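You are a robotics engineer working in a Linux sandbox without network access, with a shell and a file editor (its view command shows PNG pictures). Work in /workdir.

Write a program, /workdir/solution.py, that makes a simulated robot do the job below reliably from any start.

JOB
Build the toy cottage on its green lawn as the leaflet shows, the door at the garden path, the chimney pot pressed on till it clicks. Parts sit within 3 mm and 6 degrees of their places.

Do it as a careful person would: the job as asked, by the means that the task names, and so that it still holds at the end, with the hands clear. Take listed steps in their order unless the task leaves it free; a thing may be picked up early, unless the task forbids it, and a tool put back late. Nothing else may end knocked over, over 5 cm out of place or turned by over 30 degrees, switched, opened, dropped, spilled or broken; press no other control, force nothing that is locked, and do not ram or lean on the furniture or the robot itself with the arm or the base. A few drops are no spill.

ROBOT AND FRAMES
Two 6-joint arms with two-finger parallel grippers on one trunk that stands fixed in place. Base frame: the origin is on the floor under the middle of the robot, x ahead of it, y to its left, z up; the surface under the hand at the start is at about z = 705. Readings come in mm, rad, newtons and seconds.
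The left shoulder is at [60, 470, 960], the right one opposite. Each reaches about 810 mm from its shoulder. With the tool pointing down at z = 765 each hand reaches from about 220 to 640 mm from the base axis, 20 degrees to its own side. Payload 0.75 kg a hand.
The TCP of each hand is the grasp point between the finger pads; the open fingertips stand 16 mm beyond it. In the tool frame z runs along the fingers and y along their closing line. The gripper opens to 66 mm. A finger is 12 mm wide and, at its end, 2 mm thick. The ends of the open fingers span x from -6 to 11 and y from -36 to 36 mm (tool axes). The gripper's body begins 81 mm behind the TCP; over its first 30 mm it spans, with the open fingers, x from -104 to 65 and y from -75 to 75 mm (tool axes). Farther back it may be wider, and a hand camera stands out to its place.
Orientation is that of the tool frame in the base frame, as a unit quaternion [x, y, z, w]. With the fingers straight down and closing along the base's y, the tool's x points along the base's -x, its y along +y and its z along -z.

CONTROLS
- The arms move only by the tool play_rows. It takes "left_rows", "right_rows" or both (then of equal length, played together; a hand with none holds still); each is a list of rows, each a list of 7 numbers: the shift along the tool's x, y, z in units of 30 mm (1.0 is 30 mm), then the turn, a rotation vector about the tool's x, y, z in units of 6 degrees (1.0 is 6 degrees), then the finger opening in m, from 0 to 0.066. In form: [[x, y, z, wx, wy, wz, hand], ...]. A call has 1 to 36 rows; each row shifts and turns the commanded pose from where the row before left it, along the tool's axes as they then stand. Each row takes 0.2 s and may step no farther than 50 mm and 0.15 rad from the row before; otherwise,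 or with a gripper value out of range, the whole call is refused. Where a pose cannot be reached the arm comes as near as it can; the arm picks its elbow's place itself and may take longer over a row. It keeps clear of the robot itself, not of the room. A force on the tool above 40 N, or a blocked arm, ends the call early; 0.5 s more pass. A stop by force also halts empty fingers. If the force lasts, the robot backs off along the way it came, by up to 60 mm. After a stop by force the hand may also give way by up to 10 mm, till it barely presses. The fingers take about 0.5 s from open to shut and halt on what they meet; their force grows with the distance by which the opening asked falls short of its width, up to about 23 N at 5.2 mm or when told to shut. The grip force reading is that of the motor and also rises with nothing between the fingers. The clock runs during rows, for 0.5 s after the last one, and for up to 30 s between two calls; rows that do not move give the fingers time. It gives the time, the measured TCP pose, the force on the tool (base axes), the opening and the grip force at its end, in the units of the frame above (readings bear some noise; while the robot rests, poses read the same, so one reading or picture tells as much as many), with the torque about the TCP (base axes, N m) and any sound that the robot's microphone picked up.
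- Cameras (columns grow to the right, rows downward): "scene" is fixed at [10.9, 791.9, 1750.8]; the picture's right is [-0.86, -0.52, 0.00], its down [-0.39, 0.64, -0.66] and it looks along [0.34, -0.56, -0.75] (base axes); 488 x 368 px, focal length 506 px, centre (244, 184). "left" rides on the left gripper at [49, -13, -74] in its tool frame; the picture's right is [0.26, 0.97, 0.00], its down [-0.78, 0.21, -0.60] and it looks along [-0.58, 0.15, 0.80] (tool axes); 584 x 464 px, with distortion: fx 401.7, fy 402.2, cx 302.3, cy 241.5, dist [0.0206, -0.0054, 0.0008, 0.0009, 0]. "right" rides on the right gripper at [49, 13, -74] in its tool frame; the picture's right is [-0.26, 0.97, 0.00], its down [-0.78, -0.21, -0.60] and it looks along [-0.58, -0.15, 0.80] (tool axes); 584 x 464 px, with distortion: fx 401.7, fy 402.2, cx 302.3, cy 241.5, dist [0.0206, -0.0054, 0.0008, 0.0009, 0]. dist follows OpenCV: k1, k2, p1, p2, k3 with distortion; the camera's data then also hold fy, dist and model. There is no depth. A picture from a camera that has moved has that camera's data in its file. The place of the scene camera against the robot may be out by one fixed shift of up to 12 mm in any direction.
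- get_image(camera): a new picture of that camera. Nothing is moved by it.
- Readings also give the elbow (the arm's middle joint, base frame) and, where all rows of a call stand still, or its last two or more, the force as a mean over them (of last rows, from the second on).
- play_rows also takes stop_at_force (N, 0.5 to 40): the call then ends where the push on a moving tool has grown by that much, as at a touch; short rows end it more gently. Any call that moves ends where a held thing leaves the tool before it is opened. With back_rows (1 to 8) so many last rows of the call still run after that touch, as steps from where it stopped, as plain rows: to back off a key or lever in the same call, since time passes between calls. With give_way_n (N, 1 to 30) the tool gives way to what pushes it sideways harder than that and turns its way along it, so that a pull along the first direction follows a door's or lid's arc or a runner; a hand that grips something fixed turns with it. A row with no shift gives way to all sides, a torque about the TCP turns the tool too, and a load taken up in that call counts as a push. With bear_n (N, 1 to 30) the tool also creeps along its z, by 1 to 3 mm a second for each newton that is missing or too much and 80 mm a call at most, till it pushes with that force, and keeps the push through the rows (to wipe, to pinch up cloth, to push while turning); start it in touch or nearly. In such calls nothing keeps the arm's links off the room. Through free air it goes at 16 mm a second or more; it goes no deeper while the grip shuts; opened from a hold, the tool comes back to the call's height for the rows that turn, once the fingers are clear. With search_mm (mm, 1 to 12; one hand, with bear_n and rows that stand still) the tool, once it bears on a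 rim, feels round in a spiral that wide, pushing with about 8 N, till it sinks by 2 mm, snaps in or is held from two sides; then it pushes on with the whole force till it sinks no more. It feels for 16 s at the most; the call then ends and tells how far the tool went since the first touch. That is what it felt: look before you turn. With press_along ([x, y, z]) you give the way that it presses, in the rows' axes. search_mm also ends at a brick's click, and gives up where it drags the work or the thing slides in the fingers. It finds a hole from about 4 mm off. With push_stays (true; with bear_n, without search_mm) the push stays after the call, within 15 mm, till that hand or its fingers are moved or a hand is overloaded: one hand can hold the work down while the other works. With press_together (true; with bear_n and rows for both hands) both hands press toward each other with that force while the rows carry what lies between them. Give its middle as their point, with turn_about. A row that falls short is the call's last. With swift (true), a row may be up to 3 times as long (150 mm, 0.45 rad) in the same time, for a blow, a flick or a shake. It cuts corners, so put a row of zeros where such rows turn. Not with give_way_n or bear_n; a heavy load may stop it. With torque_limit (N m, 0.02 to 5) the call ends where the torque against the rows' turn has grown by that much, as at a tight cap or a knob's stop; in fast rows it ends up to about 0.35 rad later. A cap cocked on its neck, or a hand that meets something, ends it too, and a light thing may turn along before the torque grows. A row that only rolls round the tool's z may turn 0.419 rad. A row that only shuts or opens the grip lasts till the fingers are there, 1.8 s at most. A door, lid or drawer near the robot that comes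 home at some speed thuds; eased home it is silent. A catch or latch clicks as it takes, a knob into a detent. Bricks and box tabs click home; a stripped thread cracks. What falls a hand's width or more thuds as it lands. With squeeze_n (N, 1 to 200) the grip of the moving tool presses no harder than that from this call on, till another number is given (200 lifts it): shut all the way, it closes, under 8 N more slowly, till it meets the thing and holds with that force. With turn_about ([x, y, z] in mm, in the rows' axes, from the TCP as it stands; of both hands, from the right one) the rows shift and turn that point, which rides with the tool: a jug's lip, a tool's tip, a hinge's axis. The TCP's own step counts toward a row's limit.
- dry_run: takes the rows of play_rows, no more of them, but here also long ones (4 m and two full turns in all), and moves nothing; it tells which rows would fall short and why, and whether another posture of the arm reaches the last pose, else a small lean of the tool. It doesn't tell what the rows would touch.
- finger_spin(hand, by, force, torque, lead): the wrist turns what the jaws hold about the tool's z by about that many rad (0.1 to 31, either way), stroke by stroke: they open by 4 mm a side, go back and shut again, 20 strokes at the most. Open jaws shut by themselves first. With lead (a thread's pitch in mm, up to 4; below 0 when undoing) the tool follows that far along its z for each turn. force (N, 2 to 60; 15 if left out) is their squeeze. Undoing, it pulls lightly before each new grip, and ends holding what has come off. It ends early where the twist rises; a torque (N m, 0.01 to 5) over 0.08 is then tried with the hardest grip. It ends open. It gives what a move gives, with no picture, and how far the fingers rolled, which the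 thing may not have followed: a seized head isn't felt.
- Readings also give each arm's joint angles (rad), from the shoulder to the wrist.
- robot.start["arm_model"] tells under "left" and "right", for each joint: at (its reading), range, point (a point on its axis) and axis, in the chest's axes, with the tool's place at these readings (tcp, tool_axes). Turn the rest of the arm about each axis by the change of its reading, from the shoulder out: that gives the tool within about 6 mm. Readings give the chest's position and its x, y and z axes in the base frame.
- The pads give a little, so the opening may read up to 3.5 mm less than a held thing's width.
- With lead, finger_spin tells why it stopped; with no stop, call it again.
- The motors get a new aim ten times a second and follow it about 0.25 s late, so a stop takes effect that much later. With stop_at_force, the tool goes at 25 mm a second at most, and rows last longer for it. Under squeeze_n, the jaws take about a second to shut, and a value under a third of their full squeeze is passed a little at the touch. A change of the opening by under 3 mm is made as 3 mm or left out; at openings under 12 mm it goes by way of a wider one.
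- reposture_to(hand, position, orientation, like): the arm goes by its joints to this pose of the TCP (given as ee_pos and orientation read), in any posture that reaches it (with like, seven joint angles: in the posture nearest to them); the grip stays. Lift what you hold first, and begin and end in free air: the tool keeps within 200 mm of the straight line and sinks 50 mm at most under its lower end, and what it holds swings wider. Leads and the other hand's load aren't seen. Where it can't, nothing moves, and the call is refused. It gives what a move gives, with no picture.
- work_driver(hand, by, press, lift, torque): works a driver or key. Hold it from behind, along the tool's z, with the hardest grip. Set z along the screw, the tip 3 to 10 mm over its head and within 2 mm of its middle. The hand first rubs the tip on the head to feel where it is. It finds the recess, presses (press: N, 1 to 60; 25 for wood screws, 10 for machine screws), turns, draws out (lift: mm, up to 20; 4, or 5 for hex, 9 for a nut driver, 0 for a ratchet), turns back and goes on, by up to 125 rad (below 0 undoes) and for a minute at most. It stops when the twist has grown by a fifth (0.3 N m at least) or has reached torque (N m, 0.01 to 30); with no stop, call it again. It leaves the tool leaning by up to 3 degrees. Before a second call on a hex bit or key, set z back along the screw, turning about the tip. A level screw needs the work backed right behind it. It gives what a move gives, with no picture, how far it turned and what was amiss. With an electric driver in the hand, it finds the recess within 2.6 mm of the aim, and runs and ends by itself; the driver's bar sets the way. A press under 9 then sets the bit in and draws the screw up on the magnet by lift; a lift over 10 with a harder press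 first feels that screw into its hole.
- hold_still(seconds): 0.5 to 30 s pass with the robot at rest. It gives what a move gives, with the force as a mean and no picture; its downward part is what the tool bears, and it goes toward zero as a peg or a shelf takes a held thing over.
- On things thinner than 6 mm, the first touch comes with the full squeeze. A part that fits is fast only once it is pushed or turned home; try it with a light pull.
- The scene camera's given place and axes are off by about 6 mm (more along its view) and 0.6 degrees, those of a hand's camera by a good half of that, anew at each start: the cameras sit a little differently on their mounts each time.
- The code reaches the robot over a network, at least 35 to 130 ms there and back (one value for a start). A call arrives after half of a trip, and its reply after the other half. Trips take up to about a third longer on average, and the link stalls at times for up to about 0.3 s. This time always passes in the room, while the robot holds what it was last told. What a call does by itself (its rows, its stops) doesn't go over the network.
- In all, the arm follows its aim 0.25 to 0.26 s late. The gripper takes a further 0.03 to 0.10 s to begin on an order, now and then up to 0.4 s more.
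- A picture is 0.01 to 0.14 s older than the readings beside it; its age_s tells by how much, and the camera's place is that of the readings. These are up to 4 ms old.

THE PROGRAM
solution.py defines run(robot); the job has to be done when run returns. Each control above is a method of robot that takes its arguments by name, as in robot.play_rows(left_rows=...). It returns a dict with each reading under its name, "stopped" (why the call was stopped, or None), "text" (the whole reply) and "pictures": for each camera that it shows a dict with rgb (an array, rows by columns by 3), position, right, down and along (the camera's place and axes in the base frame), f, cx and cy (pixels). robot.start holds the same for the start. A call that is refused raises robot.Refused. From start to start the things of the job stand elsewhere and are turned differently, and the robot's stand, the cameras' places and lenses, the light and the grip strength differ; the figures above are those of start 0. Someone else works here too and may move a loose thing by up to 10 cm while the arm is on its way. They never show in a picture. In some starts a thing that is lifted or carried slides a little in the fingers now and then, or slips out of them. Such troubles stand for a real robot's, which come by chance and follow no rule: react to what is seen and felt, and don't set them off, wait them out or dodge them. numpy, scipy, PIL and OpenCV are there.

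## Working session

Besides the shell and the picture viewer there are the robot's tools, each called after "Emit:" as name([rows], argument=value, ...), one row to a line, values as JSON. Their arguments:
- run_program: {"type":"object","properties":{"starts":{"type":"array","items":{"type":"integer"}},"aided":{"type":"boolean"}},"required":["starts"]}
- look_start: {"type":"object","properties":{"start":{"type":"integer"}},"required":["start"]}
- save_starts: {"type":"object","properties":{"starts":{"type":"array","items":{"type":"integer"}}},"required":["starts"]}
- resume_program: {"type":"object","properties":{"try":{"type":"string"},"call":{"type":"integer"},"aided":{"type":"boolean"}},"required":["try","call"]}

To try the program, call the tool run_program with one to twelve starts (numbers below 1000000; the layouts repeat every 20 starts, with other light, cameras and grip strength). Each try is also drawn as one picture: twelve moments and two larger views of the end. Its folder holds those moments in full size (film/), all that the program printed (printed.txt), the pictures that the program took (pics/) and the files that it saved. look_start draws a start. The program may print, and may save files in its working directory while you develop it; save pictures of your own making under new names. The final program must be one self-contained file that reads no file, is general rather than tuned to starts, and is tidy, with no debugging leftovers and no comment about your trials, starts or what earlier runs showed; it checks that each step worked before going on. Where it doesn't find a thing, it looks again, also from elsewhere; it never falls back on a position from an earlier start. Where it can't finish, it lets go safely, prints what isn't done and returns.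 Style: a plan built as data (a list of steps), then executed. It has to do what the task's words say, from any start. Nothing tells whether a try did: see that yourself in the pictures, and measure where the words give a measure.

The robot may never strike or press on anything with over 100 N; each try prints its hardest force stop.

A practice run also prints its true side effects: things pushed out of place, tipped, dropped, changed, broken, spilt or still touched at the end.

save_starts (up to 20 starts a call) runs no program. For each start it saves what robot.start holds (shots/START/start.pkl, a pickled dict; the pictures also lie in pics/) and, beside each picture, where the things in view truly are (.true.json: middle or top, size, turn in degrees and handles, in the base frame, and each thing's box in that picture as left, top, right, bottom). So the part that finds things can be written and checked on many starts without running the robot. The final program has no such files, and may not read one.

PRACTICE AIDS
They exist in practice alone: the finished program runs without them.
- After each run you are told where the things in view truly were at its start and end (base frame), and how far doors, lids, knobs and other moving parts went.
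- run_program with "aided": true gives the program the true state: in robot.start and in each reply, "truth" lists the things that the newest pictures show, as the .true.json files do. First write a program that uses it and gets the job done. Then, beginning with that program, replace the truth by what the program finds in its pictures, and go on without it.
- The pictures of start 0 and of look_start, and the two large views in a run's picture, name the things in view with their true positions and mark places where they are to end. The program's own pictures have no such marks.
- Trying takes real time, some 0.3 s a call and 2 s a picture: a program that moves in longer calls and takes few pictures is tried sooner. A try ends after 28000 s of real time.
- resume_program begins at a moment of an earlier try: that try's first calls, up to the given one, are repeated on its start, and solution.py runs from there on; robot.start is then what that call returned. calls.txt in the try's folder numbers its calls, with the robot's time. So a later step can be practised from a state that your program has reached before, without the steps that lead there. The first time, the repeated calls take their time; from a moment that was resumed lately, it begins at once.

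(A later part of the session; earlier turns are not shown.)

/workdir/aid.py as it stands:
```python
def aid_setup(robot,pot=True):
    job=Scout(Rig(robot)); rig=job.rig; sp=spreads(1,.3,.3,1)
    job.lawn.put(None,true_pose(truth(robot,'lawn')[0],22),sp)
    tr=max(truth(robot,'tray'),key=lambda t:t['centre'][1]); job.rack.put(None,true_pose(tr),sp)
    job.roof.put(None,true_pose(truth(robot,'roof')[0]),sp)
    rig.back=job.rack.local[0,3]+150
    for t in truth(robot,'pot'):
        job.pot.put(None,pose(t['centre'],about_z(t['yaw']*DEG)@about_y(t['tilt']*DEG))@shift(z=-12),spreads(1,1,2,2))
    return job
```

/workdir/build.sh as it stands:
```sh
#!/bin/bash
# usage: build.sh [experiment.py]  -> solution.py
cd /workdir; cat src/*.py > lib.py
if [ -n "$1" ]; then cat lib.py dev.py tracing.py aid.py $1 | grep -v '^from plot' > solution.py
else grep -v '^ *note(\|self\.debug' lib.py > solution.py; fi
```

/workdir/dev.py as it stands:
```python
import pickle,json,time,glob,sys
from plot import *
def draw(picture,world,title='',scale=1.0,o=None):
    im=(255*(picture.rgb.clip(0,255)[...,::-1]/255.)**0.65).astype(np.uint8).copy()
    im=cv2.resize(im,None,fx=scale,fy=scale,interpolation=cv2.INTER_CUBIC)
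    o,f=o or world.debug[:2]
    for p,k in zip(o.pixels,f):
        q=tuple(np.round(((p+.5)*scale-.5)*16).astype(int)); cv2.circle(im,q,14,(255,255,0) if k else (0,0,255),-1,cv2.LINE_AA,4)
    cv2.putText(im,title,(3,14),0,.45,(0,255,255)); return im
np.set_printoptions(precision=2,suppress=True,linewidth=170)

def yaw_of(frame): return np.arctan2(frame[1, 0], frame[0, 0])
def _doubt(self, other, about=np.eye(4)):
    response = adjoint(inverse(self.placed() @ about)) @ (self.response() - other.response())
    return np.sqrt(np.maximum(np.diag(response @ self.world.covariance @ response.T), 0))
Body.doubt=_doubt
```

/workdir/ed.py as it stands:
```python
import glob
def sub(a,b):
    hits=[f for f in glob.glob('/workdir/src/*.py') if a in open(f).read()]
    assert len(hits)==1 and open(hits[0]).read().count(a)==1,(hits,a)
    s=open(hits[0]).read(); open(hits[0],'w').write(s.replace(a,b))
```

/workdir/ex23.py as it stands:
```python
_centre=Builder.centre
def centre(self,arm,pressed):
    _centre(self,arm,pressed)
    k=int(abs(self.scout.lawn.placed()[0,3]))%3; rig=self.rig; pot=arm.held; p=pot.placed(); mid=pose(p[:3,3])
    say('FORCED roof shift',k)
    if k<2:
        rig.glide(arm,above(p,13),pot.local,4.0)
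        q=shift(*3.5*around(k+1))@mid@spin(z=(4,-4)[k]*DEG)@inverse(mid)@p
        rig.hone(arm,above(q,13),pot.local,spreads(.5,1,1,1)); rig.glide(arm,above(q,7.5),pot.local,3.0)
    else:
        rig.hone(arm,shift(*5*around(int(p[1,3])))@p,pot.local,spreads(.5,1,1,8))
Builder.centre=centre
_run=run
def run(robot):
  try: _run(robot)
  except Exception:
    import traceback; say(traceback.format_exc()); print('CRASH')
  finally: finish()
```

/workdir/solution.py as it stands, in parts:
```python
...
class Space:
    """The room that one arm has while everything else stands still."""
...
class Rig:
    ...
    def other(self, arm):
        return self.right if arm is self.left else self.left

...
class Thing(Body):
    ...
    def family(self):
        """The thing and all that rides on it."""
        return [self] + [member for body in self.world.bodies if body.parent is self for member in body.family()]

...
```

```bash
cd /workdir && for s in 7007 7010 7011 7012 7013 7014; do echo "## $s"; awk '/FORCED roof/,0' runs/063_start$s/trace.txt | cut -c1-230 | grep -v "^bear\|^align\|^ease" | head -22; done
```

```text
## 7007
FORCED roof shift 0
  match d197 call 493 left lawn 0.86/27 roof 1.00/127 pot 1.00/25 finger 0.25/39 finger 1.00/73
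  match d198 call 493 left lawn 0.86/27 roof 1.00/127 pot 1.00/25 finger 1.00/73
  match d199 call 494 right pot 1.00/14 finger 1.00/79 finger 0.84/79
===== press the pot on till it clicks
===== check the cottage
survey [0.22 0.76 1.16 0.78 1.34 2.79]
survey [-0.68  0.91  0.89 -0.65  1.22  1.24]
  match d200 call 500 left lawn 0.99/97 post 0.95/21 post 0.95/18 post 0.81/20 yellow panel 0.58/19 white panel 1.00/6 roof 0.94/172 pot 1.00/24 finger 0.70/69 finger 0.99/73
  match d201 call 501 right lawn 0.98/73 post 0.94/35 post 0.94/35 roof 0.87/146 pot 0.99/22 finger 0.87/70 finger 0.95/73
SEATED roof True [ 0.05 -0.45  0.66 -0.01 -0.23 -0.48] [0.28 0.25 0.24 0.19 0.12 0.14]
cpu 35.414803383999995
## 7010
FORCED roof shift 2
  match d187 call 494 left lawn 0.85/13 post 0.77/12 yellow panel 1.00/4 roof 0.88/120 pot 0.66/37 finger 1.00/48 finger 0.86/72
  match d188 call 495 right lawn 1.00/11 roof 0.97/136 pot 0.96/37 finger 1.00/75 finger 0.97/78
===== press the pot on till it clicks
===== check the cottage
survey [ 0.25  0.85  0.99  0.52  1.66 -1.95]
survey [-1.22  0.78  0.99  0.28  0.8  -1.85]
  match d189 call 501 left lawn 0.96/88 post 0.86/27 post 0.97/28 post 0.95/39 yellow panel 0.56/17 white panel 1.00/6 roof 0.96/160 pot 0.91/30 finger 0.96/68 finger 0.25/71
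  match d190 call 501 left lawn 0.96/88 post 0.86/27 post 0.97/28 post 0.95/39 yellow panel 0.56/17 white panel 1.00/6 roof 0.96/160 pot 0.91/30 finger 0.96/68
  match d191 call 502 right lawn 0.98/80 post 1.00/14 roof 0.94/166 pot 1.00/36 finger 0.94/69 finger 0.99/70
SEATED roof True [-0.61  0.81  0.99  0.09 -0.03 -0.08] [0.25 0.22 0.26 0.17 0.14 0.13]
cpu 35.88366585
## 7011
FORCED roof shift 0
  match d208 call 513 left lawn 0.88/33 post 0.75/8 post 0.67/8 white panel 1.00/13 roof 0.22/152 pot 0.30/29 finger 0.99/69 finger 0.70/72
  match d209 call 513 left lawn 0.76/37 post 0.75/8 post 0.60/9 white panel 1.00/13 finger 0.99/69 finger 0.70/72
  match d210 call 514 right lawn 0.95/18 roof 0.49/134 pot 1.00/39 finger 0.99/79 finger 0.90/80
===== press the pot on till it clicks
===== check the cottage
survey [ 1.13  0.29  1.71 -0.17  0.87 -0.54]
survey [-0.44  0.81  1.23 -0.66  1.73  1.37]
  match d211 call 521 left lawn 0.96/64 post 0.82/16 post 0.94/18 white panel 1.00/14 roof 0.95/181 pot 1.00/36 finger 1.00/63 finger 0.85/72
  match d212 call 522 right lawn 0.96/28 post 0.98/44 post 0.97/34 post 0.82/33 roof 0.94/168 pot 0.97/28 finger 0.89/64 finger 1.00/71
SEATED roof True [ 1.59  0.4   8.44  0.15 -0.09  4.06] [0.26 0.24 0.3  0.16 0.14 0.12]
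pickup right 0.0 [  4.2   0.   72.    0.  180.    0. ]
  match d213 call 527 right roof 1.00/107 pot 1.00/44 finger 0.99/78 finger 1.00/81
  match d214 call 529 right roof 0.97/112 pot 0.98/62 finger 1.00/78 finger 0.99/81
gripped 27.6 [ 1.59  1.65  0.37 -0.27  0.05  0.32]
  match d215 call 536 right roof 0.99/148 pot 0.96/82 finger 0.95/63 finger 1.00/46
put right 0.0 [ -3.17   0.14  70.89 179.46  -0.12   0.6 ]
vantage [ 0.52  0.83  1.93  1.86  1.62 -0.17]
  REFUSED reposture_to it found no way there; nothing moved left [351.  96. 884.] [ 0.5   0.82  0.    1.92  1.93  1.63 -0.2 ]
  REFUSED reposture_to it found no way there; nothing moved left [351.  96. 884.] [ 0.5   0.82  0.    1.92  1.93  1.63 -0.2 ]
  match d216 call 542 right roof 0.99/148 pot 0.98/84 finger 0.95/63 finger 1.00/46
  match d217 call 543 left lawn 0.98/20 post 0.17/12 post 0.83/6 post 0.85/57 post 0.71/57 yellow panel 0.00/2 blue panel 0.30/9 white panel 0.97/29 roof 0.87/164 pot 0.88/22 finger 1.00/69 finger 0.71/72
## 7012
FORCED roof shift 0
  match d201 call 527 left roof 0.07/167 pot 0.56/31 finger 0.99/70 finger 0.96/26
  match d202 call 527 left pot 0.54/31 finger 0.99/70 finger 0.96/26
  match d203 call 528 right roof 0.88/112 pot 1.00/42 finger 0.99/72 finger 0.94/77
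===== press the pot on till it clicks
===== check the cottage
survey [ 0.36  0.82  1.09  0.68  1.23 -2.45]
survey [-0.64  0.59  1.37 -0.37  0.83  1.72]
  match d204 call 534 left lawn 0.67/71 post 0.93/41 post 1.00/15 white panel 0.94/18 roof 0.26/135 pot 0.10/30 finger 1.00/59 finger 0.87/69
  match d205 call 534 left lawn 0.66/71 post 0.90/39 post 1.00/16 white panel 1.00/18 finger 1.00/59 finger 0.87/69
  match d206 call 535 right lawn 0.99/54 post 0.91/22 post 0.84/19 roof 0.95/154 pot 1.00/32 finger 0.94/63 finger 0.96/56
  match d207 call 535 left roof 0.83/140 pot 0.93/29
  match d208 call 535 right roof 0.95/155 pot 0.98/32
moved roof Match(share=np.float64(0.6170854297343054), count=np.float64(352.2913761876892)) Match(share=np.float64(0.9038411272783897), count=np.float64(357.173419749589))
SEATED roof True [ 1.4   5.55  8.68 -0.35 -0.2   2.43] [0.32 0.25 0.26 0.15 0.14 0.14]
pickup left 0.8 [   0.      6.79   74.45  118.71 -118.71   16.68]
  match d209 call 540 left lawn 0.73/5 roof 1.00/142 pot 0.98/42 finger 1.00/76 finger 1.00/74
  match d210 call 542 left roof 1.00/142 pot 0.98/53 finger 1.00/76 finger 1.00/74
gripped 27.6 [-0.15 -0.4   1.08  0.13  0.02 -0.16]
  match d211 call 546 left roof 0.94/121 pot 0.88/74 finger 1.00/53 finger 0.97/60
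put left 0.0 [   0.03    7.74   72.86  119.05 -118.38   16.8 ]
vantage [-1.07  0.66  2.11 -0.2  -1.18 -1.97]
## 7013
FORCED roof shift 0
  match d216 call 483 left post 1.00/2 roof 0.94/178 pot 0.95/37 finger 0.90/72 finger 0.96/23
  match d217 call 484 right roof 0.95/77 pot 1.00/40 finger 0.99/75 finger 1.00/77
===== press the pot on till it clicks
===== check the cottage
survey [ 0.85  0.08  2.    0.29  0.65 -0.22]
survey [-0.98  0.43  2.35  0.07 -0.87 -1.57]
  match d218 call 490 left lawn 0.96/46 post 0.93/14 post 0.95/21 post 0.85/20 blue panel 1.00/8 white panel 1.00/7 roof 0.97/150 pot 0.96/20 finger 0.89/72 finger 1.00/54
  match d219 call 491 right lawn 0.91/67 post 0.17/5 post 0.50/11 post 0.94/35 white panel 1.00/13 roof 0.81/158 pot 0.94/16 finger 0.90/68 finger 1.00/70
SEATED roof True [-0.65 -0.67  0.48  0.17  0.1   0.1 ] [0.27 0.26 0.26 0.18 0.13 0.17]
cpu 38.858962307
## 7014
FORCED roof shift 1
  match d208 call 493 left lawn 0.16/12 roof 0.58/151 pot 0.18/19 finger 0.99/73 finger 0.59/60
  match d209 call 493 left roof 0.60/151 finger 0.99/73 finger 0.59/60
  match d210 call 494 right lawn 1.00/19 roof 0.94/142 pot 1.00/30 finger 1.00/78 finger 1.00/83
===== press the pot on till it clicks
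===== check the cottage
survey [ 0.44  0.31  1.86  0.74  1.07 -1.68]
survey [-1.14  0.18  1.87  0.29  0.93  0.04]
  match d211 call 499 left lawn 0.89/54 post 0.68/27 post 1.00/31 white panel 1.00/4 roof 0.80/131 pot 0.70/19 finger 1.00/73 finger 0.54/70
  match d212 call 500 right lawn 0.99/75 post 0.79/13 post 1.00/15 yellow panel 0.64/22 roof 0.91/174 pot 0.97/34 finger 1.00/70 finger 0.99/73
SEATED roof True [-1.5  -2.27  3.6   2.05 -2.52 -0.78] [0.27 0.24 0.32 0.18 0.15 0.15]
TROUBLE no hand reaches both the roof and its place
TROUBLE no hand reaches both the roof and its place
TROUBLE no hand reaches both the roof and its place
TROUBLE no hand reaches both the roof and its place
TROUBLE no hand reaches both the roof and its place
TROUBLE no hand reaches both the roof and its place
TROUBLE no hand reaches both the roof and its place
EXC Traceback (most recent call last):
  File "solution.py", line 2111, in run
    step.action(*step.arguments)
    ~~~~~~~~~~~^^^^^^^^^^^^^^^^^
```

```bash
cd /workdir && python3 - <<'E'
from ed import sub
sub("space = Space(self.rig, hold.arm, [self.rig.other(hold.arm), self.part], openings)","space = Space(self.rig, hold.arm, [self.rig.other(hold.arm), *self.part.family()], openings)")
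E
sed -i 's/k=int(abs(self.scout.lawn.placed()\[0,3\]))%3/k=int(abs(self.scout.lawn.placed()[0,3]))%2/; s/3.5\*around/4.5*around/; s/(4,-4)/(5,-5)/' ex23.py; ./build.sh ex23.py; python3 -m py_compile solution.py && echo ok; grep SEATED runs/063_start7012/trace.txt runs/063_start7011/trace.txt | grep roof
```

```text
ok
runs/063_start7012/trace.txt:SEATED roof True [-0.47  0.42  1.43  0.87 -0.04 -0.69] [0.29 0.39 0.41 0.17 0.13 0.29]
runs/063_start7012/trace.txt:SEATED roof True [ 1.4   5.55  8.68 -0.35 -0.2   2.43] [0.32 0.25 0.26 0.15 0.14 0.14]
runs/063_start7012/trace.txt:SEATED roof True [ 0.25  1.35  0.53  0.08 -0.04 -0.02] [0.3  0.29 0.3  0.16 0.11 0.19]
runs/063_start7011/trace.txt:SEATED roof True [-0.01 -0.71  0.23 -0.04 -0.22 -0.02] [0.5  0.32 0.38 0.14 0.14 0.26]
runs/063_start7011/trace.txt:SEATED roof True [ 1.59  0.4   8.44  0.15 -0.09  4.06] [0.26 0.24 0.3  0.16 0.14 0.12]
runs/063_start7011/trace.txt:SEATED roof True [ 0.1  -0.09  0.55  0.09 -0.09 -0.16] [0.5  0.32 0.36 0.15 0.14 0.25]
```

Emit:
run_program(starts=[7014,7015,7016,7017,7018,7019])

```text
start 7014: the program ran to its end; ended at 620 s after 544 calls; force stops 0; side effects: none; picture: runs/064_start7014/film.png
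truly, at the start (base frame, mm): cottage lawn middle [353.0, -23.0, 716.0], turned -79.0 degrees; grooved corner post middle [299.0, 211.0, 760.0], turned -96.0 degrees; grooved corner post middle [351.0, 206.0, 760.0], turned -96.0 degrees; grooved corner post middle [403.0, 201.0, 760.0], turned -96.0 degrees; grooved corner post middle [454.0, 196.0, 760.0], turned -96.0 degrees; cottage blue window panel middle [417.0, 340.0, 748.0], turned -96.0 degrees; cottage short side panel middle [309.0, 350.0, 748.0], turned -96.0 degrees; cottage short side panel middle [471.0, 335.0, 748.0], turned -96.0 degrees; cottage yellow door panel middle [363.0, 345.0, 748.0], turned -96.0 degrees; cottage roof middle [425.0, -302.0, 752.0], turned -2.0 degrees; chimney pot middle [315.0, -350.0, 720.0], turned 99.0 degrees; wooden play tray middle [386.0, 298.0, 716.0], turned -96.0 degrees; wooden play tray middle [401.0, -301.0, 712.0], turned -89.0 degrees; left birch drawer middle [381.0, -6.0, 591.0], slid to 0.0 (shut 0.0, open 304.0); leaflet middle [655.0, 121.0, 838.0], turned -92.0 degrees; blue stacking ring middle [585.0, -220.0, 714.0], turned -90.0 degrees
truly, at the end (base frame, mm): cottage lawn middle [353.0, -23.0, 716.0], turned -79.0 degrees; grooved corner post middle [303.0, 23.0, 761.0], turned -79.0 degrees; grooved corner post middle [382.0, 39.0, 761.0], turned -79.0 degrees; cottage short side panel middle [342.0, 31.0, 764.0], turned -169.0 degrees; cottage roof middle [352.0, -22.0, 843.0], turned 101.0 degrees; chimney pot middle [352.0, -22.0, 888.0], turned -43.0 degrees; wooden play tray middle [401.0, -301.0, 712.0], turned -89.0 degrees; wooden play tray middle [386.0, 298.0, 716.0], turned -96.0 degrees; green hexagon block middle [608.0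, -449.0, 724.0], turned -39.0 degrees; blue cylinder block middle [608.0, -343.0, 724.0], turned -73.0 degrees; yellow triangle block middle [635.0, -393.0, 724.0], turned -56.0 degrees; red cube block middle [630.0, -290.0, 721.0], turned -90.0 degrees; middle birch drawer middle [381.0, -428.0, 591.0], slid to 0.0 (shut 0.0, open 304.0); blue stacking ring middle [585.0, -220.0, 714.0], turned -90.0 degrees; top grey drawer middle [374.0, 436.0, 567.0], slid to 0.0 (shut 0.0, open 296.0); toy glockenspiel middle [600.0, -620.0, 718.0], turned -90.0 degrees
truly, parts that move: left birch drawer slides from 0 (shut) to 304 (open) mm: 0 at the start, 0 to 0 on the way, 0 at the end; top grey drawer slides from 0 (shut) to 296 (open) mm: 0 at the start, 0 to 0 on the way, 0 at the end; middle birch drawer slides from 0 (shut) to 304 (open) mm: 0 at the start, 0 to 0 on the way, 0 at the end
The roof has shifted.
The cottage is built.

start 7015: the program ran to its end; ended at 578 s after 542 calls; force stops 0; side effects: none; picture: runs/064_start7015/film.png
truly, at the start (base frame, mm): cottage lawn middle [443.0, 81.0, 716.0], turned -89.0 degrees; grooved corner post middle [363.0, 262.0, 760.0], turned -91.0 degrees; grooved corner post middle [415.0, 261.0, 760.0], turned -91.0 degrees; grooved corner post middle [467.0, 260.0, 760.0], turned -91.0 degrees; grooved corner post middle [519.0, 259.0, 760.0], turned -91.0 degrees; cottage blue window panel middle [471.0, 400.0, 748.0], turned -91.0 degrees; cottage short side panel middle [363.0, 402.0, 748.0], turned -91.0 degrees; cottage short side panel middle [525.0, 399.0, 748.0], turned -91.0 degrees; cottage yellow door panel middle [417.0, 401.0, 748.0], turned -91.0 degrees; cottage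 roof middle [470.0, -282.0, 752.0], turned 179.0 degrees; chimney pot middle [379.0, -387.0, 714.0], turned 142.0 degrees; wooden play tray middle [435.0, -200.0, 712.0], turned -90.0 degrees; wooden play tray middle [443.0, 355.0, 716.0], turned -91.0 degrees; blue stacking ring middle [635.0, -120.0, 714.0], turned -90.0 degrees; left birch drawer middle [431.0, 94.0, 591.0], slid to 0.0 (shut 0.0, open 304.0); red cube block middle [680.0, -190.0, 721.0], turned -90.0 degrees
truly, at the end (base frame, mm): cottage lawn middle [443.0, 81.0, 716.0], turned -89.0 degrees; grooved corner post middle [404.0, 25.0, 761.0], turned -88.0 degrees; grooved corner post middle [401.0, 135.0, 761.0], turned -89.0 degrees; cottage yellow door panel middle [403.0, 81.0, 764.0], turned -89.0 degrees; cottage roof middle [443.0, 82.0, 843.0], turned -88.0 degrees; chimney pot middle [443.0, 82.0, 888.0], turned -95.0 degrees; wooden play tray middle [442.0, 356.0, 716.0], turned -91.0 degrees; wooden play tray middle [435.0, -200.0, 712.0], turned -90.0 degrees; glockenspiel mallet middle [562.0, -520.0, 713.0], turned -90.0 degrees; green hexagon block middle [658.0, -349.0, 724.0], turned -39.0 degrees; middle birch drawer middle [431.0, -328.0, 591.0], slid to 0.0 (shut 0.0, open 304.0); toy glockenspiel middle [650.0, -520.0, 718.0], turned -90.0 degrees
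truly, parts that move: left birch drawer slides from 0 (shut) to 304 (open) mm: 0 at the start, 0 to 0 on the way, 0 at the end; top grey drawer slides from 0 (shut) to 296 (open) mm: 0 at the start, 0 to 0 on the way, 0 at the end; middle birch drawer slides from 0 (shut) to 304 (open) mm: 0 at the start, 0 to 0 on the way, 0 at the end
The roof has shifted.
The cottage is built.

start 7016: the program ran to its end; ended at 602 s after 551 calls; force stops 0; side effects: none; picture: runs/064_start7016/film.png
truly, at the start (base frame, mm): cottage lawn middle [422.0, 45.0, 716.0], turned -179.0 degrees; grooved corner post middle [290.0, 251.0, 760.0], turned -100.0 degrees; grooved corner post middle [341.0, 242.0, 760.0], turned -100.0 degrees; grooved corner post middle [392.0, 232.0, 760.0], turned -100.0 degrees; grooved corner post middle [443.0, 223.0, 760.0], turned -100.0 degrees; cottage blue window panel middle [418.0, 370.0, 748.0], turned -100.0 degrees; cottage short side panel middle [312.0, 389.0, 748.0], turned -100.0 degrees; cottage short side panel middle [472.0, 360.0, 748.0], turned -100.0 degrees; cottage yellow door panel middle [365.0, 379.0, 748.0], turned -100.0 degrees; cottage roof middle [362.0, -209.0, 752.0], turned -33.0 degrees; chimney pot middle [288.0, -446.0, 714.0], turned -168.0 degrees; wooden play tray middle [384.0, 330.0, 716.0], turned -100.0 degrees; wooden play tray middle [385.0, -250.0, 712.0], turned -90.0 degrees; leaflet middle [701.0, 201.0, 838.0], turned -99.0 degrees
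truly, at the end (base frame, mm): cottage lawn middle [422.0, 45.0, 716.0], turned -179.0 degrees; grooved corner post middle [367.0, 3.0, 761.0], turned -88.0 degrees; grooved corner post middle [365.0, 83.0, 760.0], turned -89.0 degrees; cottage short side panel middle [366.0, 43.0, 764.0], turned -88.0 degrees; cottage roof middle [422.0, 45.0, 843.0], turned -178.0 degrees; chimney pot middle [422.0, 45.0, 888.0], turned -75.0 degrees; wooden play tray middle [383.0, 331.0, 716.0], turned -101.0 degrees; wooden play tray middle [385.0, -250.0, 712.0], turned -90.0 degrees; green hexagon block middle [608.0, -399.0, 724.0], turned -39.0 degrees; glockenspiel mallet middle [512.0, -570.0, 713.0], turned -90.0 degrees; blue cylinder block middle [608.0, -293.0, 724.0], turned -73.0 degrees; yellow triangle block middle [635.0, -343.0, 724.0], turned -56.0 degrees; toy glockenspiel middle [600.0, -570.0, 718.0], turned -90.0 degrees; red cube block middle [630.0, -240.0, 721.0], turned -90.0 degrees; blue stacking ring middle [585.0, -170.0, 714.0], turned -90.0 degrees
truly, parts that move: top grey drawer slides from 0 (shut) to 296 (open) mm: 0 at the start, 0 to 0 on the way, 0 at the end
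The roof has shifted.
The cottage is built.

start 7017: the program ran to its end; ended at 573 s after 548 calls; force stops 0; side effects: none; picture: runs/064_start7017/film.png
truly, at the start (base frame, mm): cottage lawn middle [498.0, 21.0, 716.0], turned 20.0 degrees; grooved corner post middle [409.0, 245.0, 760.0], turned -93.0 degrees; grooved corner post middle [461.0, 242.0, 760.0], turned -93.0 degrees; grooved corner post middle [513.0, 240.0, 760.0], turned -93.0 degrees; grooved corner post middle [565.0, 237.0, 760.0], turned -93.0 degrees; cottage blue window panel middle [521.0, 379.0, 748.0], turned -93.0 degrees; cottage short side panel middle [413.0, 385.0, 748.0], turned -93.0 degrees; cottage short side panel middle [575.0, 377.0, 748.0], turned -93.0 degrees; cottage yellow door panel middle [467.0, 382.0, 748.0], turned -93.0 degrees; cottage roof middle [522.0, -257.0, 752.0], turned -78.0 degrees; chimney pot middle [398.0, -301.0, 720.0], turned 60.0 degrees; wooden play tray middle [492.0, 336.0, 716.0], turned -93.0 degrees; wooden play tray middle [501.0, -281.0, 712.0], turned -92.0 degrees; leaflet middle [782.0, 172.0, 838.0], turned -84.0 degrees; left birch drawer middle [481.0, 44.0, 591.0], slid to 0.0 (shut 0.0, open 304.0); top grey drawer middle [474.0, 486.0, 567.0], slid to 0.0 (shut 0.0, open 296.0)
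truly, at the end (base frame, mm): cottage lawn middle [498.0, 21.0, 716.0], turned 20.0 degrees; grooved corner post middle [564.0, 3.0, 761.0], turned 110.0 degrees; grooved corner post middle [461.0, -35.0, 761.0], turned 20.0 degrees; grooved corner post middle [433.0, 40.0, 761.0], turned -70.0 degrees; grooved corner post middle [536.0, 78.0, 761.0], turned -70.0 degrees; cottage blue window panel middle [484.0, 59.0, 764.0], turned -160.0 degrees; cottage short side panel middle [447.0, 3.0, 764.0], turned -69.0 degrees; cottage short side panel middle [550.0, 41.0, 764.0], turned -69.0 degrees; cottage yellow door panel middle [513.0, -16.0, 764.0], turned 20.0 degrees; cottage roof middle [499.0, 22.0, 843.0], turned 20.0 degrees; chimney pot middle [499.0, 22.0, 888.0], turned -138.0 degrees; wooden play tray middle [491.0, 336.0, 716.0], turned -93.0 degrees; wooden play tray middle [502.0, -281.0, 712.0], turned -92.0 degrees; middle birch drawer middle [481.0, -378.0, 591.0], slid to 0.0 (shut 0.0, open 304.0)
truly, parts that move: left birch drawer slides from 0 (shut) to 304 (open) mm: 0 at the start, 0 to 0 on the way, 0 at the end; top grey drawer slides from 0 (shut) to 296 (open) mm: 0 at the start, 0 to 0 on the way, 0 at the end; middle birch drawer slides from 0 (shut) to 304 (open) mm: 0 at the start, 0 to 0 on the way, 0 at the end
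The roof has shifted.
The cottage is built.

start 7018: the program ran to its end; ended at 590 s after 537 calls; force stops 0; side effects: none; picture: runs/064_start7018/film.png
truly, at the start (base frame, mm): cottage lawn middle [343.0, 46.0, 716.0], turned 103.0 degrees; grooved corner post middle [308.0, 233.0, 760.0], turned -91.0 degrees; grooved corner post middle [360.0, 232.0, 760.0], turned -91.0 degrees; grooved corner post middle [412.0, 231.0, 760.0], turned -91.0 degrees; grooved corner post middle [464.0, 231.0, 760.0], turned -91.0 degrees; cottage blue window panel middle [414.0, 371.0, 748.0], turned -91.0 degrees; cottage short side panel middle [306.0, 373.0, 748.0], turned -91.0 degrees; cottage short side panel middle [468.0, 371.0, 748.0], turned -91.0 degrees; cottage yellow door panel middle [360.0, 372.0, 748.0], turned -91.0 degrees; cottage roof middle [368.0, -201.0, 752.0], turned -18.0 degrees; chimney pot middle [326.0, -352.0, 723.0], turned -93.0 degrees; wooden play tray middle [387.0, 327.0, 716.0], turned -91.0 degrees; wooden play tray middle [391.0, -256.0, 712.0], turned -93.0 degrees; blue stacking ring middle [585.0, -170.0, 714.0], turned -90.0 degrees; left birch drawer middle [381.0, 44.0, 591.0], slid to 0.0 (shut 0.0, open 304.0); leaflet middle [665.0, 199.0, 838.0], turned -85.0 degrees
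truly, at the end (base frame, mm): cottage lawn middle [343.0, 46.0, 716.0], turned 103.0 degrees; cottage roof middle [342.0, 45.0, 843.0], turned -77.0 degrees; chimney pot middle [342.0, 45.0, 888.0], turned 48.0 degrees; wooden play tray middle [387.0, 327.0, 716.0], turned -91.0 degrees; wooden play tray middle [391.0, -256.0, 712.0], turned -93.0 degrees; green hexagon block middle [608.0, -399.0, 724.0], turned -39.0 degrees; glockenspiel mallet middle [512.0, -570.0, 713.0], turned -90.0 degrees; blue cylinder block middle [608.0, -293.0, 724.0], turned -73.0 degrees; yellow triangle block middle [635.0, -343.0, 724.0], turned -56.0 degrees; toy glockenspiel middle [600.0, -570.0, 718.0], turned -90.0 degrees; middle birch drawer middle [381.0, -378.0, 591.0], slid to 0.0 (shut 0.0, open 304.0); leaflet middle [665.0, 199.0, 838.0], turned -85.0 degrees; red cube block middle [630.0, -240.0, 721.0], turned -90.0 degrees; blue stacking ring middle [585.0, -170.0, 714.0], turned -90.0 degrees
truly, parts that move: left birch drawer slides from 0 (shut) to 304 (open) mm: 0 at the start, 0 to 0 on the way, 0 at the end; top grey drawer slides from 0 (shut) to 296 (open) mm: 0 at the start, 0 to 0 on the way, 0 at the end; middle birch drawer slides from 0 (shut) to 304 (open) mm: 0 at the start, 0 to 0 on the way, 0 at the end
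post: the post has not gone in
The roof has shifted.
The cottage is built.

start 7019: the program ran to its end; ended at 374 s after 275 calls; force stops 0; side effects: none; picture: runs/064_start7019/film.png
truly, at the start (base frame, mm): cottage lawn middle [417.0, 46.0, 716.0], turned -90.0 degrees; grooved corner post middle [307.0, 235.0, 760.0], turned -90.0 degrees; grooved corner post middle [359.0, 235.0, 760.0], turned -90.0 degrees; grooved corner post middle [411.0, 235.0, 760.0], turned -90.0 degrees; grooved corner post middle [463.0, 235.0, 760.0], turned -90.0 degrees; cottage blue window panel middle [412.0, 375.0, 748.0], turned -90.0 degrees; cottage short side panel middle [304.0, 375.0, 748.0], turned -90.0 degrees; cottage short side panel middle [466.0, 375.0, 748.0], turned -90.0 degrees; cottage yellow door panel middle [358.0, 375.0, 748.0], turned -90.0 degrees; cottage roof middle [381.0, -278.0, 752.0], turned 156.0 degrees; wooden play tray middle [385.0, 330.0, 716.0], turned -90.0 degrees; wooden play tray middle [395.0, -276.0, 712.0], turned -94.0 degrees; blue stacking ring middle [585.0, -170.0, 714.0], turned -90.0 degrees; left birch drawer middle [381.0, 44.0, 591.0], slid to 0.0 (shut 0.0, open 304.0); leaflet middle [686.0, 175.0, 838.0], turned -97.0 degrees; green stacking ring middle [665.0, -115.0, 714.0], turned -90.0 degrees
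truly, at the end (base frame, mm): cottage lawn middle [417.0, 46.0, 716.0], turned -90.0 degrees; grooved corner post middle [457.0, -9.0, 760.0], turned 0.0 degrees; grooved corner post middle [377.0, -9.0, 760.0], turned -91.0 degrees; grooved corner post middle [307.0, -58.0, 755.0], turned -148.0 degrees; grooved corner post middle [462.0, 235.0, 760.0], turned -90.0 degrees; cottage blue window panel middle [412.0, 375.0, 748.0], turned -90.0 degrees; cottage short side panel middle [304.0, 375.0, 748.0], turned -90.0 degrees; cottage short side panel middle [466.0, 375.0, 748.0], turned -90.0 degrees; cottage yellow door panel middle [358.0, 375.0, 748.0], turned -90.0 degrees; cottage roof middle [381.0, -278.0, 752.0], turned 156.0 degrees; chimney pot middle [318.0, -399.0, 720.0], turned 60.0 degrees; wooden play tray middle [384.0, 330.0, 716.0], turned -90.0 degrees; wooden play tray middle [395.0, -276.0, 712.0], turned -94.0 degrees; green hexagon block middle [608.0, -399.0, 724.0], turned -39.0 degrees; glockenspiel mallet middle [512.0, -570.0, 713.0], turned -90.0 degrees; blue cylinder block middle [608.0, -293.0, 724.0], turned -73.0 degrees
truly, parts that move: left birch drawer slides from 0 (shut) to 304 (open) mm: 0 at the start, 0 to 0 on the way, 0 at the end; top grey drawer slides from 0 (shut) to 296 (open) mm: 0 at the start, 0 to 0 on the way, 0 at the end; middle birch drawer slides from 0 (shut) to 304 (open) mm: 0 at the start, 0 to 0 on the way, 0 at the end
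post: the post has not gone in
post: the post has not gone in
post: the post stands on the rim of its socket
post: the post stands on the rim of its socket
post: the post stands on the rim of its socket
post: the post is not held as it has to be
post: the post is nowhere to be seen
Gave up: the post is nowhere to be seen.
Not done: stand post 3 in a socket; stand post 4 in a socket; slide in the back wall; slide in one side wall; slide in the other side wall; slide in the door at the path; set the roof on; find the chimney pot; set the pot on the chimney; press the pot on till it clicks; check the cottage
```

```bash
cd /workdir && awk '/===== stand post 3/,0' runs/064_start7019/trace.txt | cut -c1-190 | head -150; grep "vantage\|^put" runs/064_start7019/trace.txt | head -8
```

```text
===== stand post 3 in a socket
pickup left 0.1 [ -4.2   0.   93.  180.   -0.    0. ]
  match d122 call 107 left post 0.79/59 post 0.83/59 yellow panel 0.91/41 blue panel 0.84/62 finger 1.00/81 finger 1.00/78
  match d123 call 109 left post 0.78/70 post 0.84/67 yellow panel 0.81/42 blue panel 0.91/65 finger 0.99/81 finger 1.00/78
gripped 19.1 [-0.13 -0.   -0.1   0.    0.18  0.1 ]
  match d124 call 114 left post 0.73/73 post 0.77/60 yellow panel 0.93/26 blue panel 0.89/45 finger 0.98/56 finger 0.98/66
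put left 0.1 [ -4.68   0.05  92.39 179.76  -0.12   0.05]
vantage None
vantage [-0.65  0.7   1.23 -0.67  1.22  0.35]
  match d125 call 119 left lawn 1.00/93 post 0.90/70 post 0.27/15 yellow panel 0.89/17 blue panel 0.82/39 white panel 1.00/40 finger 0.98/56 finger 0.95/66
  match d126 call 119 left lawn 1.00/93 post 0.90/70 yellow panel 0.89/17 blue panel 0.80/39 white panel 1.00/40 finger 0.98/56 finger 0.95/66
  match d127 call 120 right lawn 0.33/154 post 0.47/45 post 0.53/54 post 0.07/41 post 0.29/20 white panel 0.00/21 white panel 0.00/6 finger 0.99/69 finger 1.00/70
  match d128 call 120 right post 0.41/45 post 0.91/33 white panel 0.00/7 finger 0.97/69 finger 1.00/70
  match d129 call 120 left post 0.90/70
  match d130 call 120 right post 0.05/40
  match d131 call 120 right post 1.00/33
  match d132 call 120 left post 0.53/71
  match d133 call 120 left lawn 1.00/93
  match d134 call 120 right lawn 0.39/151 post 0.48/46 post 0.87/31
  match d135 call 120 right lawn 1.00/150 post 0.88/48 post 0.96/50
  match d136 call 120 left lawn 0.17/94
moved lawn Match(share=np.float64(0.5895800757875348), count=np.float64(327.0014803991643)) Match(share=np.float64(0.7466664357126989), count=np.float64(344.3676538156144))
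  match d137 call 122 left lawn 0.35/111 post 0.91/73 post 0.90/30 yellow panel 0.50/5 blue panel 0.77/21 white panel 1.00/7 finger 0.96/56 finger 0.97/65
  match d138 call 123 right lawn 0.99/144 post 0.92/49 post 0.98/49 post 0.37/51 post 0.00/20 white panel 0.00/25 white panel 0.00/4 finger 0.88/51 finger 0.99/70
  match d139 call 123 right lawn 0.99/144 post 0.92/49 post 0.98/49 post 0.37/51 white panel 0.00/4 finger 0.88/51 finger 0.99/70
align 0 [2.43 5.71 7.79 0.41 0.25 1.31]
  match d140 call 125 left lawn 0.39/115 post 0.89/73 post 0.91/32 yellow panel 0.80/4 blue panel 0.80/20 finger 1.00/56 finger 0.98/64
  match d141 call 126 right lawn 0.99/143 post 0.90/49 post 0.96/49 post 0.35/52 post 0.21/14 white panel 0.00/25 finger 0.88/48 finger 1.00/70
  match d142 call 126 right lawn 0.99/143 post 0.90/49 post 0.96/49 post 0.34/53 finger 0.88/48 finger 1.00/70
align 1 [1.   0.09 0.37 0.17 0.13 0.53]
ease [ 0.5   0.21  0.35  0.17  0.1  -0.35] [ 3.3 -4.6  7.4]
  match d143 call 136 left lawn 0.37/113 post 0.54/62 post 0.85/27 yellow panel 0.67/3 blue panel 0.93/14 finger 0.90/59 finger 0.91/66
  match d144 call 137 right lawn 0.99/140 post 0.88/49 post 0.96/49 post 0.36/43 post 0.00/7 white panel 0.00/25 finger 0.85/46 finger 1.00/70
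  match d145 call 137 right lawn 0.99/140 post 0.88/49 post 0.96/49 post 0.36/43 post 0.00/7 finger 0.85/46 finger 1.00/70
  match d146 call 137 left post 0.89/117
  match d147 call 137 right post 0.32/54
moved post Match(share=np.float64(0.4662974155866955), count=np.float64(106.44897727089494)) Match(share=np.float64(0.7109859073516377), count=np.float64(172.16578522771877))
entered [ 0.05  0.57 16.66 -0.07 -0.25 -0.19]
TROUBLE the post has not gone in
put left 0.0 [  -4.32    0.03   84.8  -179.87   -0.17    0.42]
vantage [-1.11  0.69  1.81 -0.28 -0.27 -0.79]
  match d148 call 147 left lawn 0.44/94 post 0.88/108 post 0.63/9 yellow panel 0.84/24 blue panel 0.78/40 white panel 0.94/31 finger 1.00/52 finger 0.93/60
  match d149 call 148 right lawn 0.89/207 post 0.89/8 post 1.00/33 post 0.15/25 post 0.00/29 blue panel 0.00/8 white panel 0.07/29 finger 0.96/69 finger 0.96/70
  match d150 call 148 right lawn 0.89/209 post 0.89/8 post 1.00/33 finger 0.96/69 finger 0.96/70
  match d151 call 150 left lawn 0.41/112 post 0.89/118 post 0.88/34 yellow panel 0.67/2 blue panel 0.83/17 finger 1.00/52 finger 0.95/60
  match d152 call 151 right lawn 0.90/202 post 0.97/30 post 0.97/33 post 0.33/65 post 0.00/30 blue panel 0.00/8 white panel 0.06/31 finger 0.94/53 finger 1.00/70
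  match d153 call 151 right lawn 0.89/203 post 0.94/34 post 1.00/10 finger 0.94/53 finger 1.00/70
align 0 [2.46 1.34 6.01 0.09 0.01 0.44]
  match d154 call 154 left lawn 0.38/114 post 0.89/118 post 0.86/27 blue panel 0.88/16 finger 1.00/51 finger 0.95/60
  match d155 call 155 right lawn 0.92/203 post 0.70/6 post 1.00/9 post 0.17/65 post 0.00/30 blue panel 0.00/8 white panel 0.06/31 finger 0.92/53 finger 1.00/70
  match d156 call 155 right lawn 0.91/203 post 0.85/6 post 1.00/9 finger 0.94/52 finger 1.00/70
  match d157 call 155 left post 0.89/118
  match d158 call 155 right post 0.15/65
  match d159 call 155 right post 0.80/60
  match d160 call 155 left post 0.37/85
align 1 [0.39 0.47 0.9  0.16 0.07 0.09]
ease [ 0.93 -0.54  2.65  0.14 -0.07 -0.22] [-5.   3.3  5.2]
  match d161 call 161 left lawn 0.37/112 post 0.59/101 post 0.85/26 yellow panel 0.67/3 blue panel 0.92/13 finger 0.93/55 finger 0.84/64
  match d162 call 162 right lawn 0.92/201 post 0.89/9 post 0.98/55 post 0.17/53 post 0.00/31 blue panel 0.00/7 white panel 0.09/31 finger 0.96/51 finger 0.97/70
  match d163 call 162 right lawn 0.92/203 post 0.89/9 post 0.98/55 blue panel 0.00/7 finger 0.96/51 finger 0.97/70
  match d164 call 162 left post 0.86/123
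  match d165 call 162 right post 0.08/64
moved post Match(share=np.float64(0.4426448598593641), count=np.float64(155.51713561300028)) Match(share=np.float64(0.5959260710743659), count=np.float64(188.06992990494558))
entered [-0.67  0.12 17.2  -0.35  0.89 -0.35]
TROUBLE the post has not gone in
put left 0.0 [  -4.05   -0.1    78.95 -179.29   -0.47   -1.13]
vantage None
vantage [-1.21  0.52  1.62  0.33  0.59 -1.  ]
  match d166 call 168 left lawn 0.43/102 post 0.79/113 post 0.78/8 yellow panel 0.92/24 blue panel 0.78/40 white panel 1.00/33 finger 0.98/49 finger 0.95/57
  match d167 call 169 right lawn 0.92/208 post 0.93/8 post 0.82/34 post 0.05/49 post 0.05/20 yellow panel 0.00/2 blue panel 0.00/3 finger 0.99/69 finger 0.97/70
  match d168 call 169 right lawn 0.92/208 post 0.93/8 post 0.82/34 yellow panel 0.00/2 blue panel 0.00/3 finger 0.99/69 finger 0.97/70
  match d169 call 169 left post 0.80/113
  match d170 call 169 right post 0.03/49
  match d171 call 169 right post 0.87/54
  match d172 call 169 left post 0.41/104
  match d173 call 171 left lawn 0.36/114 post 0.86/124 post 0.92/25 yellow panel 1.00/3 blue panel 0.86/13 finger 0.96/49 finger 0.97/57
  match d174 call 172 right lawn 0.92/203 post 0.91/6 post 0.83/34 post 0.08/51 post 0.05/20 yellow panel 0.00/2 blue panel 0.00/3 finger 0.91/69 finger 0.99/70
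  match d175 call 172 right lawn 0.93/203 post 0.91/6 post 0.83/34 yellow panel 0.00/2 blue panel 0.00/3 finger 0.91/69 finger 0.99/70
  match d176 call 172 left post 0.86/124
  match d177 call 172 right post 0.10/51
  match d178 call 172 right post 0.79/51
  match d179 call 172 left post 0.27/108
align 0 [0.46 1.87 7.37 0.14 0.06 0.55]
  match d180 call 174 left lawn 0.36/112 post 0.85/124 post 0.88/25 yellow panel 1.00/3 blue panel 0.92/12 finger 0.94/49 finger 0.97/57
  match d181 call 175 right lawn 0.92/204 post 0.89/5 post 0.80/34 post 0.06/50 post 0.05/21 yellow panel 0.00/3 blue panel 0.00/3 finger 0.91/69 finger 0.99/70
  match d182 call 175 right lawn 0.93/204 post 0.89/5 post 0.81/35 yellow panel 0.00/3 blue panel 0.00/3 finger 0.91/69 finger 0.99/70
  match d183 call 175 left post 0.85/124
  match d184 call 175 right post 0.04/50
  match d185 call 175 right post 0.76/45
  match d186 call 175 left post 0.46/111
align 1 [0.37 0.48 0.5  0.2  0.11 0.42]
ease [ 0.47 -0.42 -0.85 -0.04 -0.15 -0.1 ] [-10.4  10.3   3.7]
  match d187 call 181 left lawn 0.35/109 post 0.57/114 post 0.86/21 yellow panel 1.00/2 blue panel 0.90/10 finger 0.96/47 finger 0.89/63
  match d188 call 181 left post 0.57/114 post 0.86/21 yellow panel 1.00/2 blue panel 0.90/10 finger 0.96/47 finger 0.89/63
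  match d189 call 182 right lawn 0.91/204 post 0.84/3 post 0.84/36 post 0.08/37 post 0.04/22 yellow panel 0.00/4 blue panel 0.00/4 finger 0.93/69 finger 0.96/70
  match d190 call 182 right lawn 0.91/204 post 0.84/3 post 0.84/36 yellow panel 0.00/4 blue panel 0.00/4 finger 0.93/69 finger 0.96/70
  match d191 call 182 left post 0.81/91
  match d192 call 182 right post 0.11/45
  match d193 call 182 right post 0.76/37
  match d194 call 182 left post 0.41/97
entered [-1.1  -0.05 10.96  0.2   0.28 -0.13]
lower [ 0.26 -0.23  0.7   0.04  0.08  0.02] [-5.9  4.4  6.4]
  match d195 call 184 left lawn 0.33/102 post 0.58/101 post 0.58/19 blue panel 0.86/6 finger 0.74/49 finger 0.87/63
  match d196 call 184 left post 0.58/101 post 0.63/19 blue panel 0.86/6 finger 0.74/49 finger 0.87/63
  match d197 call 185 right lawn 0.92/204 post 0.58/2 post 0.81/36 post 0.13/30 post 0.04/22 yellow panel 0.00/4 blue panel 0.00/4 finger 0.94/68 finger 0.97/70
  match d198 call 185 right lawn 0.92/204 post 0.58/2 post 0.81/36 yellow panel 0.00/4 blue panel 0.00/4 finger 0.94/68 finger 0.97/70
  match d199 call 185 left post 0.56/104
  match d200 call 185 right post 0.06/32
  match d201 call 185 right post 0.72/28
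  match d202 call 185 left post 0.14/70
  match d203 call 185 left post 0.78/150
  match d204 call 185 right post 0.15/40
PREFER 0.48/132 0.64/191 30.5
PLANTED [-0.34  0.31 17.39  0.3  -0.11 -0.11]
TROUBLE the post stands on the rim of its socket
put left 0.0 [  -2.63   -0.     58.32 -179.81   -0.44   -1.34]
vantage None
vantage [-1.21  0.52  1.62  0.33  0.59 -1.  ]
  match d205 call 191 left lawn 0.42/113 post 0.83/143 post 1.00/2 yellow panel 1.00/11 blue panel 0.71/17 white panel 1.00/31 finger 0.97/35 finger 0.87/60
  match d206 call 192 right lawn 0.91/207 post 0.94/11 post 0.82/33 post 0.16/42 post 0.09/21 blue panel 0.00/2 finger 0.96/69 finger 0.96/70
  match d207 call 192 right lawn 0.92/207 post 0.94/11 post 0.82/33 finger 0.97/69 finger 0.96/70
  match d208 call 194 left lawn 0.34/105 post 0.79/148 post 1.00/9 yellow panel 0.33/2 blue panel 0.78/8 finger 1.00/35 finger 0.89/60
  match d209 call 194 left post 0.80/148 post 1.00/8 blue panel 0.78/8 finger 1.00/35 finger 0.89/60
  match d210 call 195 right lawn 0.89/203 post 0.95/13 post 0.80/34 post 0.12/42 post 0.09/21 finger 0.97/69 finger 0.93/70
  match d211 call 195 right lawn 0.89/203 post 0.95/13 post 0.77/34 finger 0.97/69 finger 0.93/70
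  match d212 call 195 left post 0.79/148
  match d213 call 195 right post 0.12/42
  match d214 call 195 right post 0.75/41
  match d215 call 195 left post 0.31/127
align 0 [0.46 3.02 6.68 0.36 0.21 0.45]
  match d216 call 197 left lawn 0.35/102 post 0.79/148 post 0.89/9 blue panel 0.75/7 finger 1.00/35 finger 0.92/60
  match d217 call 197 left post 0.79/148 post 0.89/9 blue panel 0.75/7 finger 1.00/35 finger 0.92/60
  match d218 call 198 right lawn 0.92/203 post 0.95/13 post 0.83/35 post 0.10/41 post 0.09/20 finger 1.00/69 finger 0.94/70
  match d219 call 198 right lawn 0.92/203 post 0.95/13 post 0.83/35 finger 1.00/69 finger 0.94/70
  match d220 call 198 left post 0.79/148
  match d221 call 198 right post 0.10/40
  match d222 call 198 right post 0.65/37
  match d223 call 198 left post 0.51/137
align 1 [0.6  0.21 0.71 0.05 0.07 0.04]
ease [ 1.38  0.35  1.15 -0.01 -0.27  0.08] [ 3.6 -3.8  5.8]
  match d224 call 204 left lawn 0.33/98 post 0.56/133 post 0.00/10 blue panel 1.00/3 finger 1.00/36 finger 0.91/63
  match d225 call 204 left post 0.56/132 blue panel 1.00/3 finger 1.00/36 finger 0.90/63
  match d226 call 205 right lawn 0.92/202 post 0.95/13 post 0.80/35 post 0.00/30 post 0.10/20 finger 1.00/69 finger 0.96/70
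  match d227 call 205 right lawn 0.92/202 post 0.95/13 post 0.80/35 finger 1.00/69 finger 0.96/70
  match d228 call 205 left post 0.71/87
  match d229 call 205 right post 0.04/24
  match d230 call 205 right post 0.79/28
  match d231 call 205 left post 0.32/117
entered [ 0.65  0.09  9.46 -0.18 -0.11  0.02]
lower [ 1.8   1.17  1.48  0.34 -0.14 -0.02] [ 4.1 -3.9  6.2]
put left 0.4 [ -7.62   0.19  90.99 176.02   0.06  37.56]
vantage [-0.46  0.71  1.56 -0.92  1.04  0.91]
put left 0.2 [ -4.32   0.06  91.8  179.19  -0.2   12.99]
vantage [-0.41  0.9   1.39 -0.99  1.5   0.71]
put left 0.1 [ -4.68   0.05  92.39 179.76  -0.12   0.05]
vantage None
vantage [-0.65  0.7   1.23 -0.67  1.22  0.35]
put left 0.0 [  -4.32    0.03   84.8  -179.87   -0.17    0.42]
```

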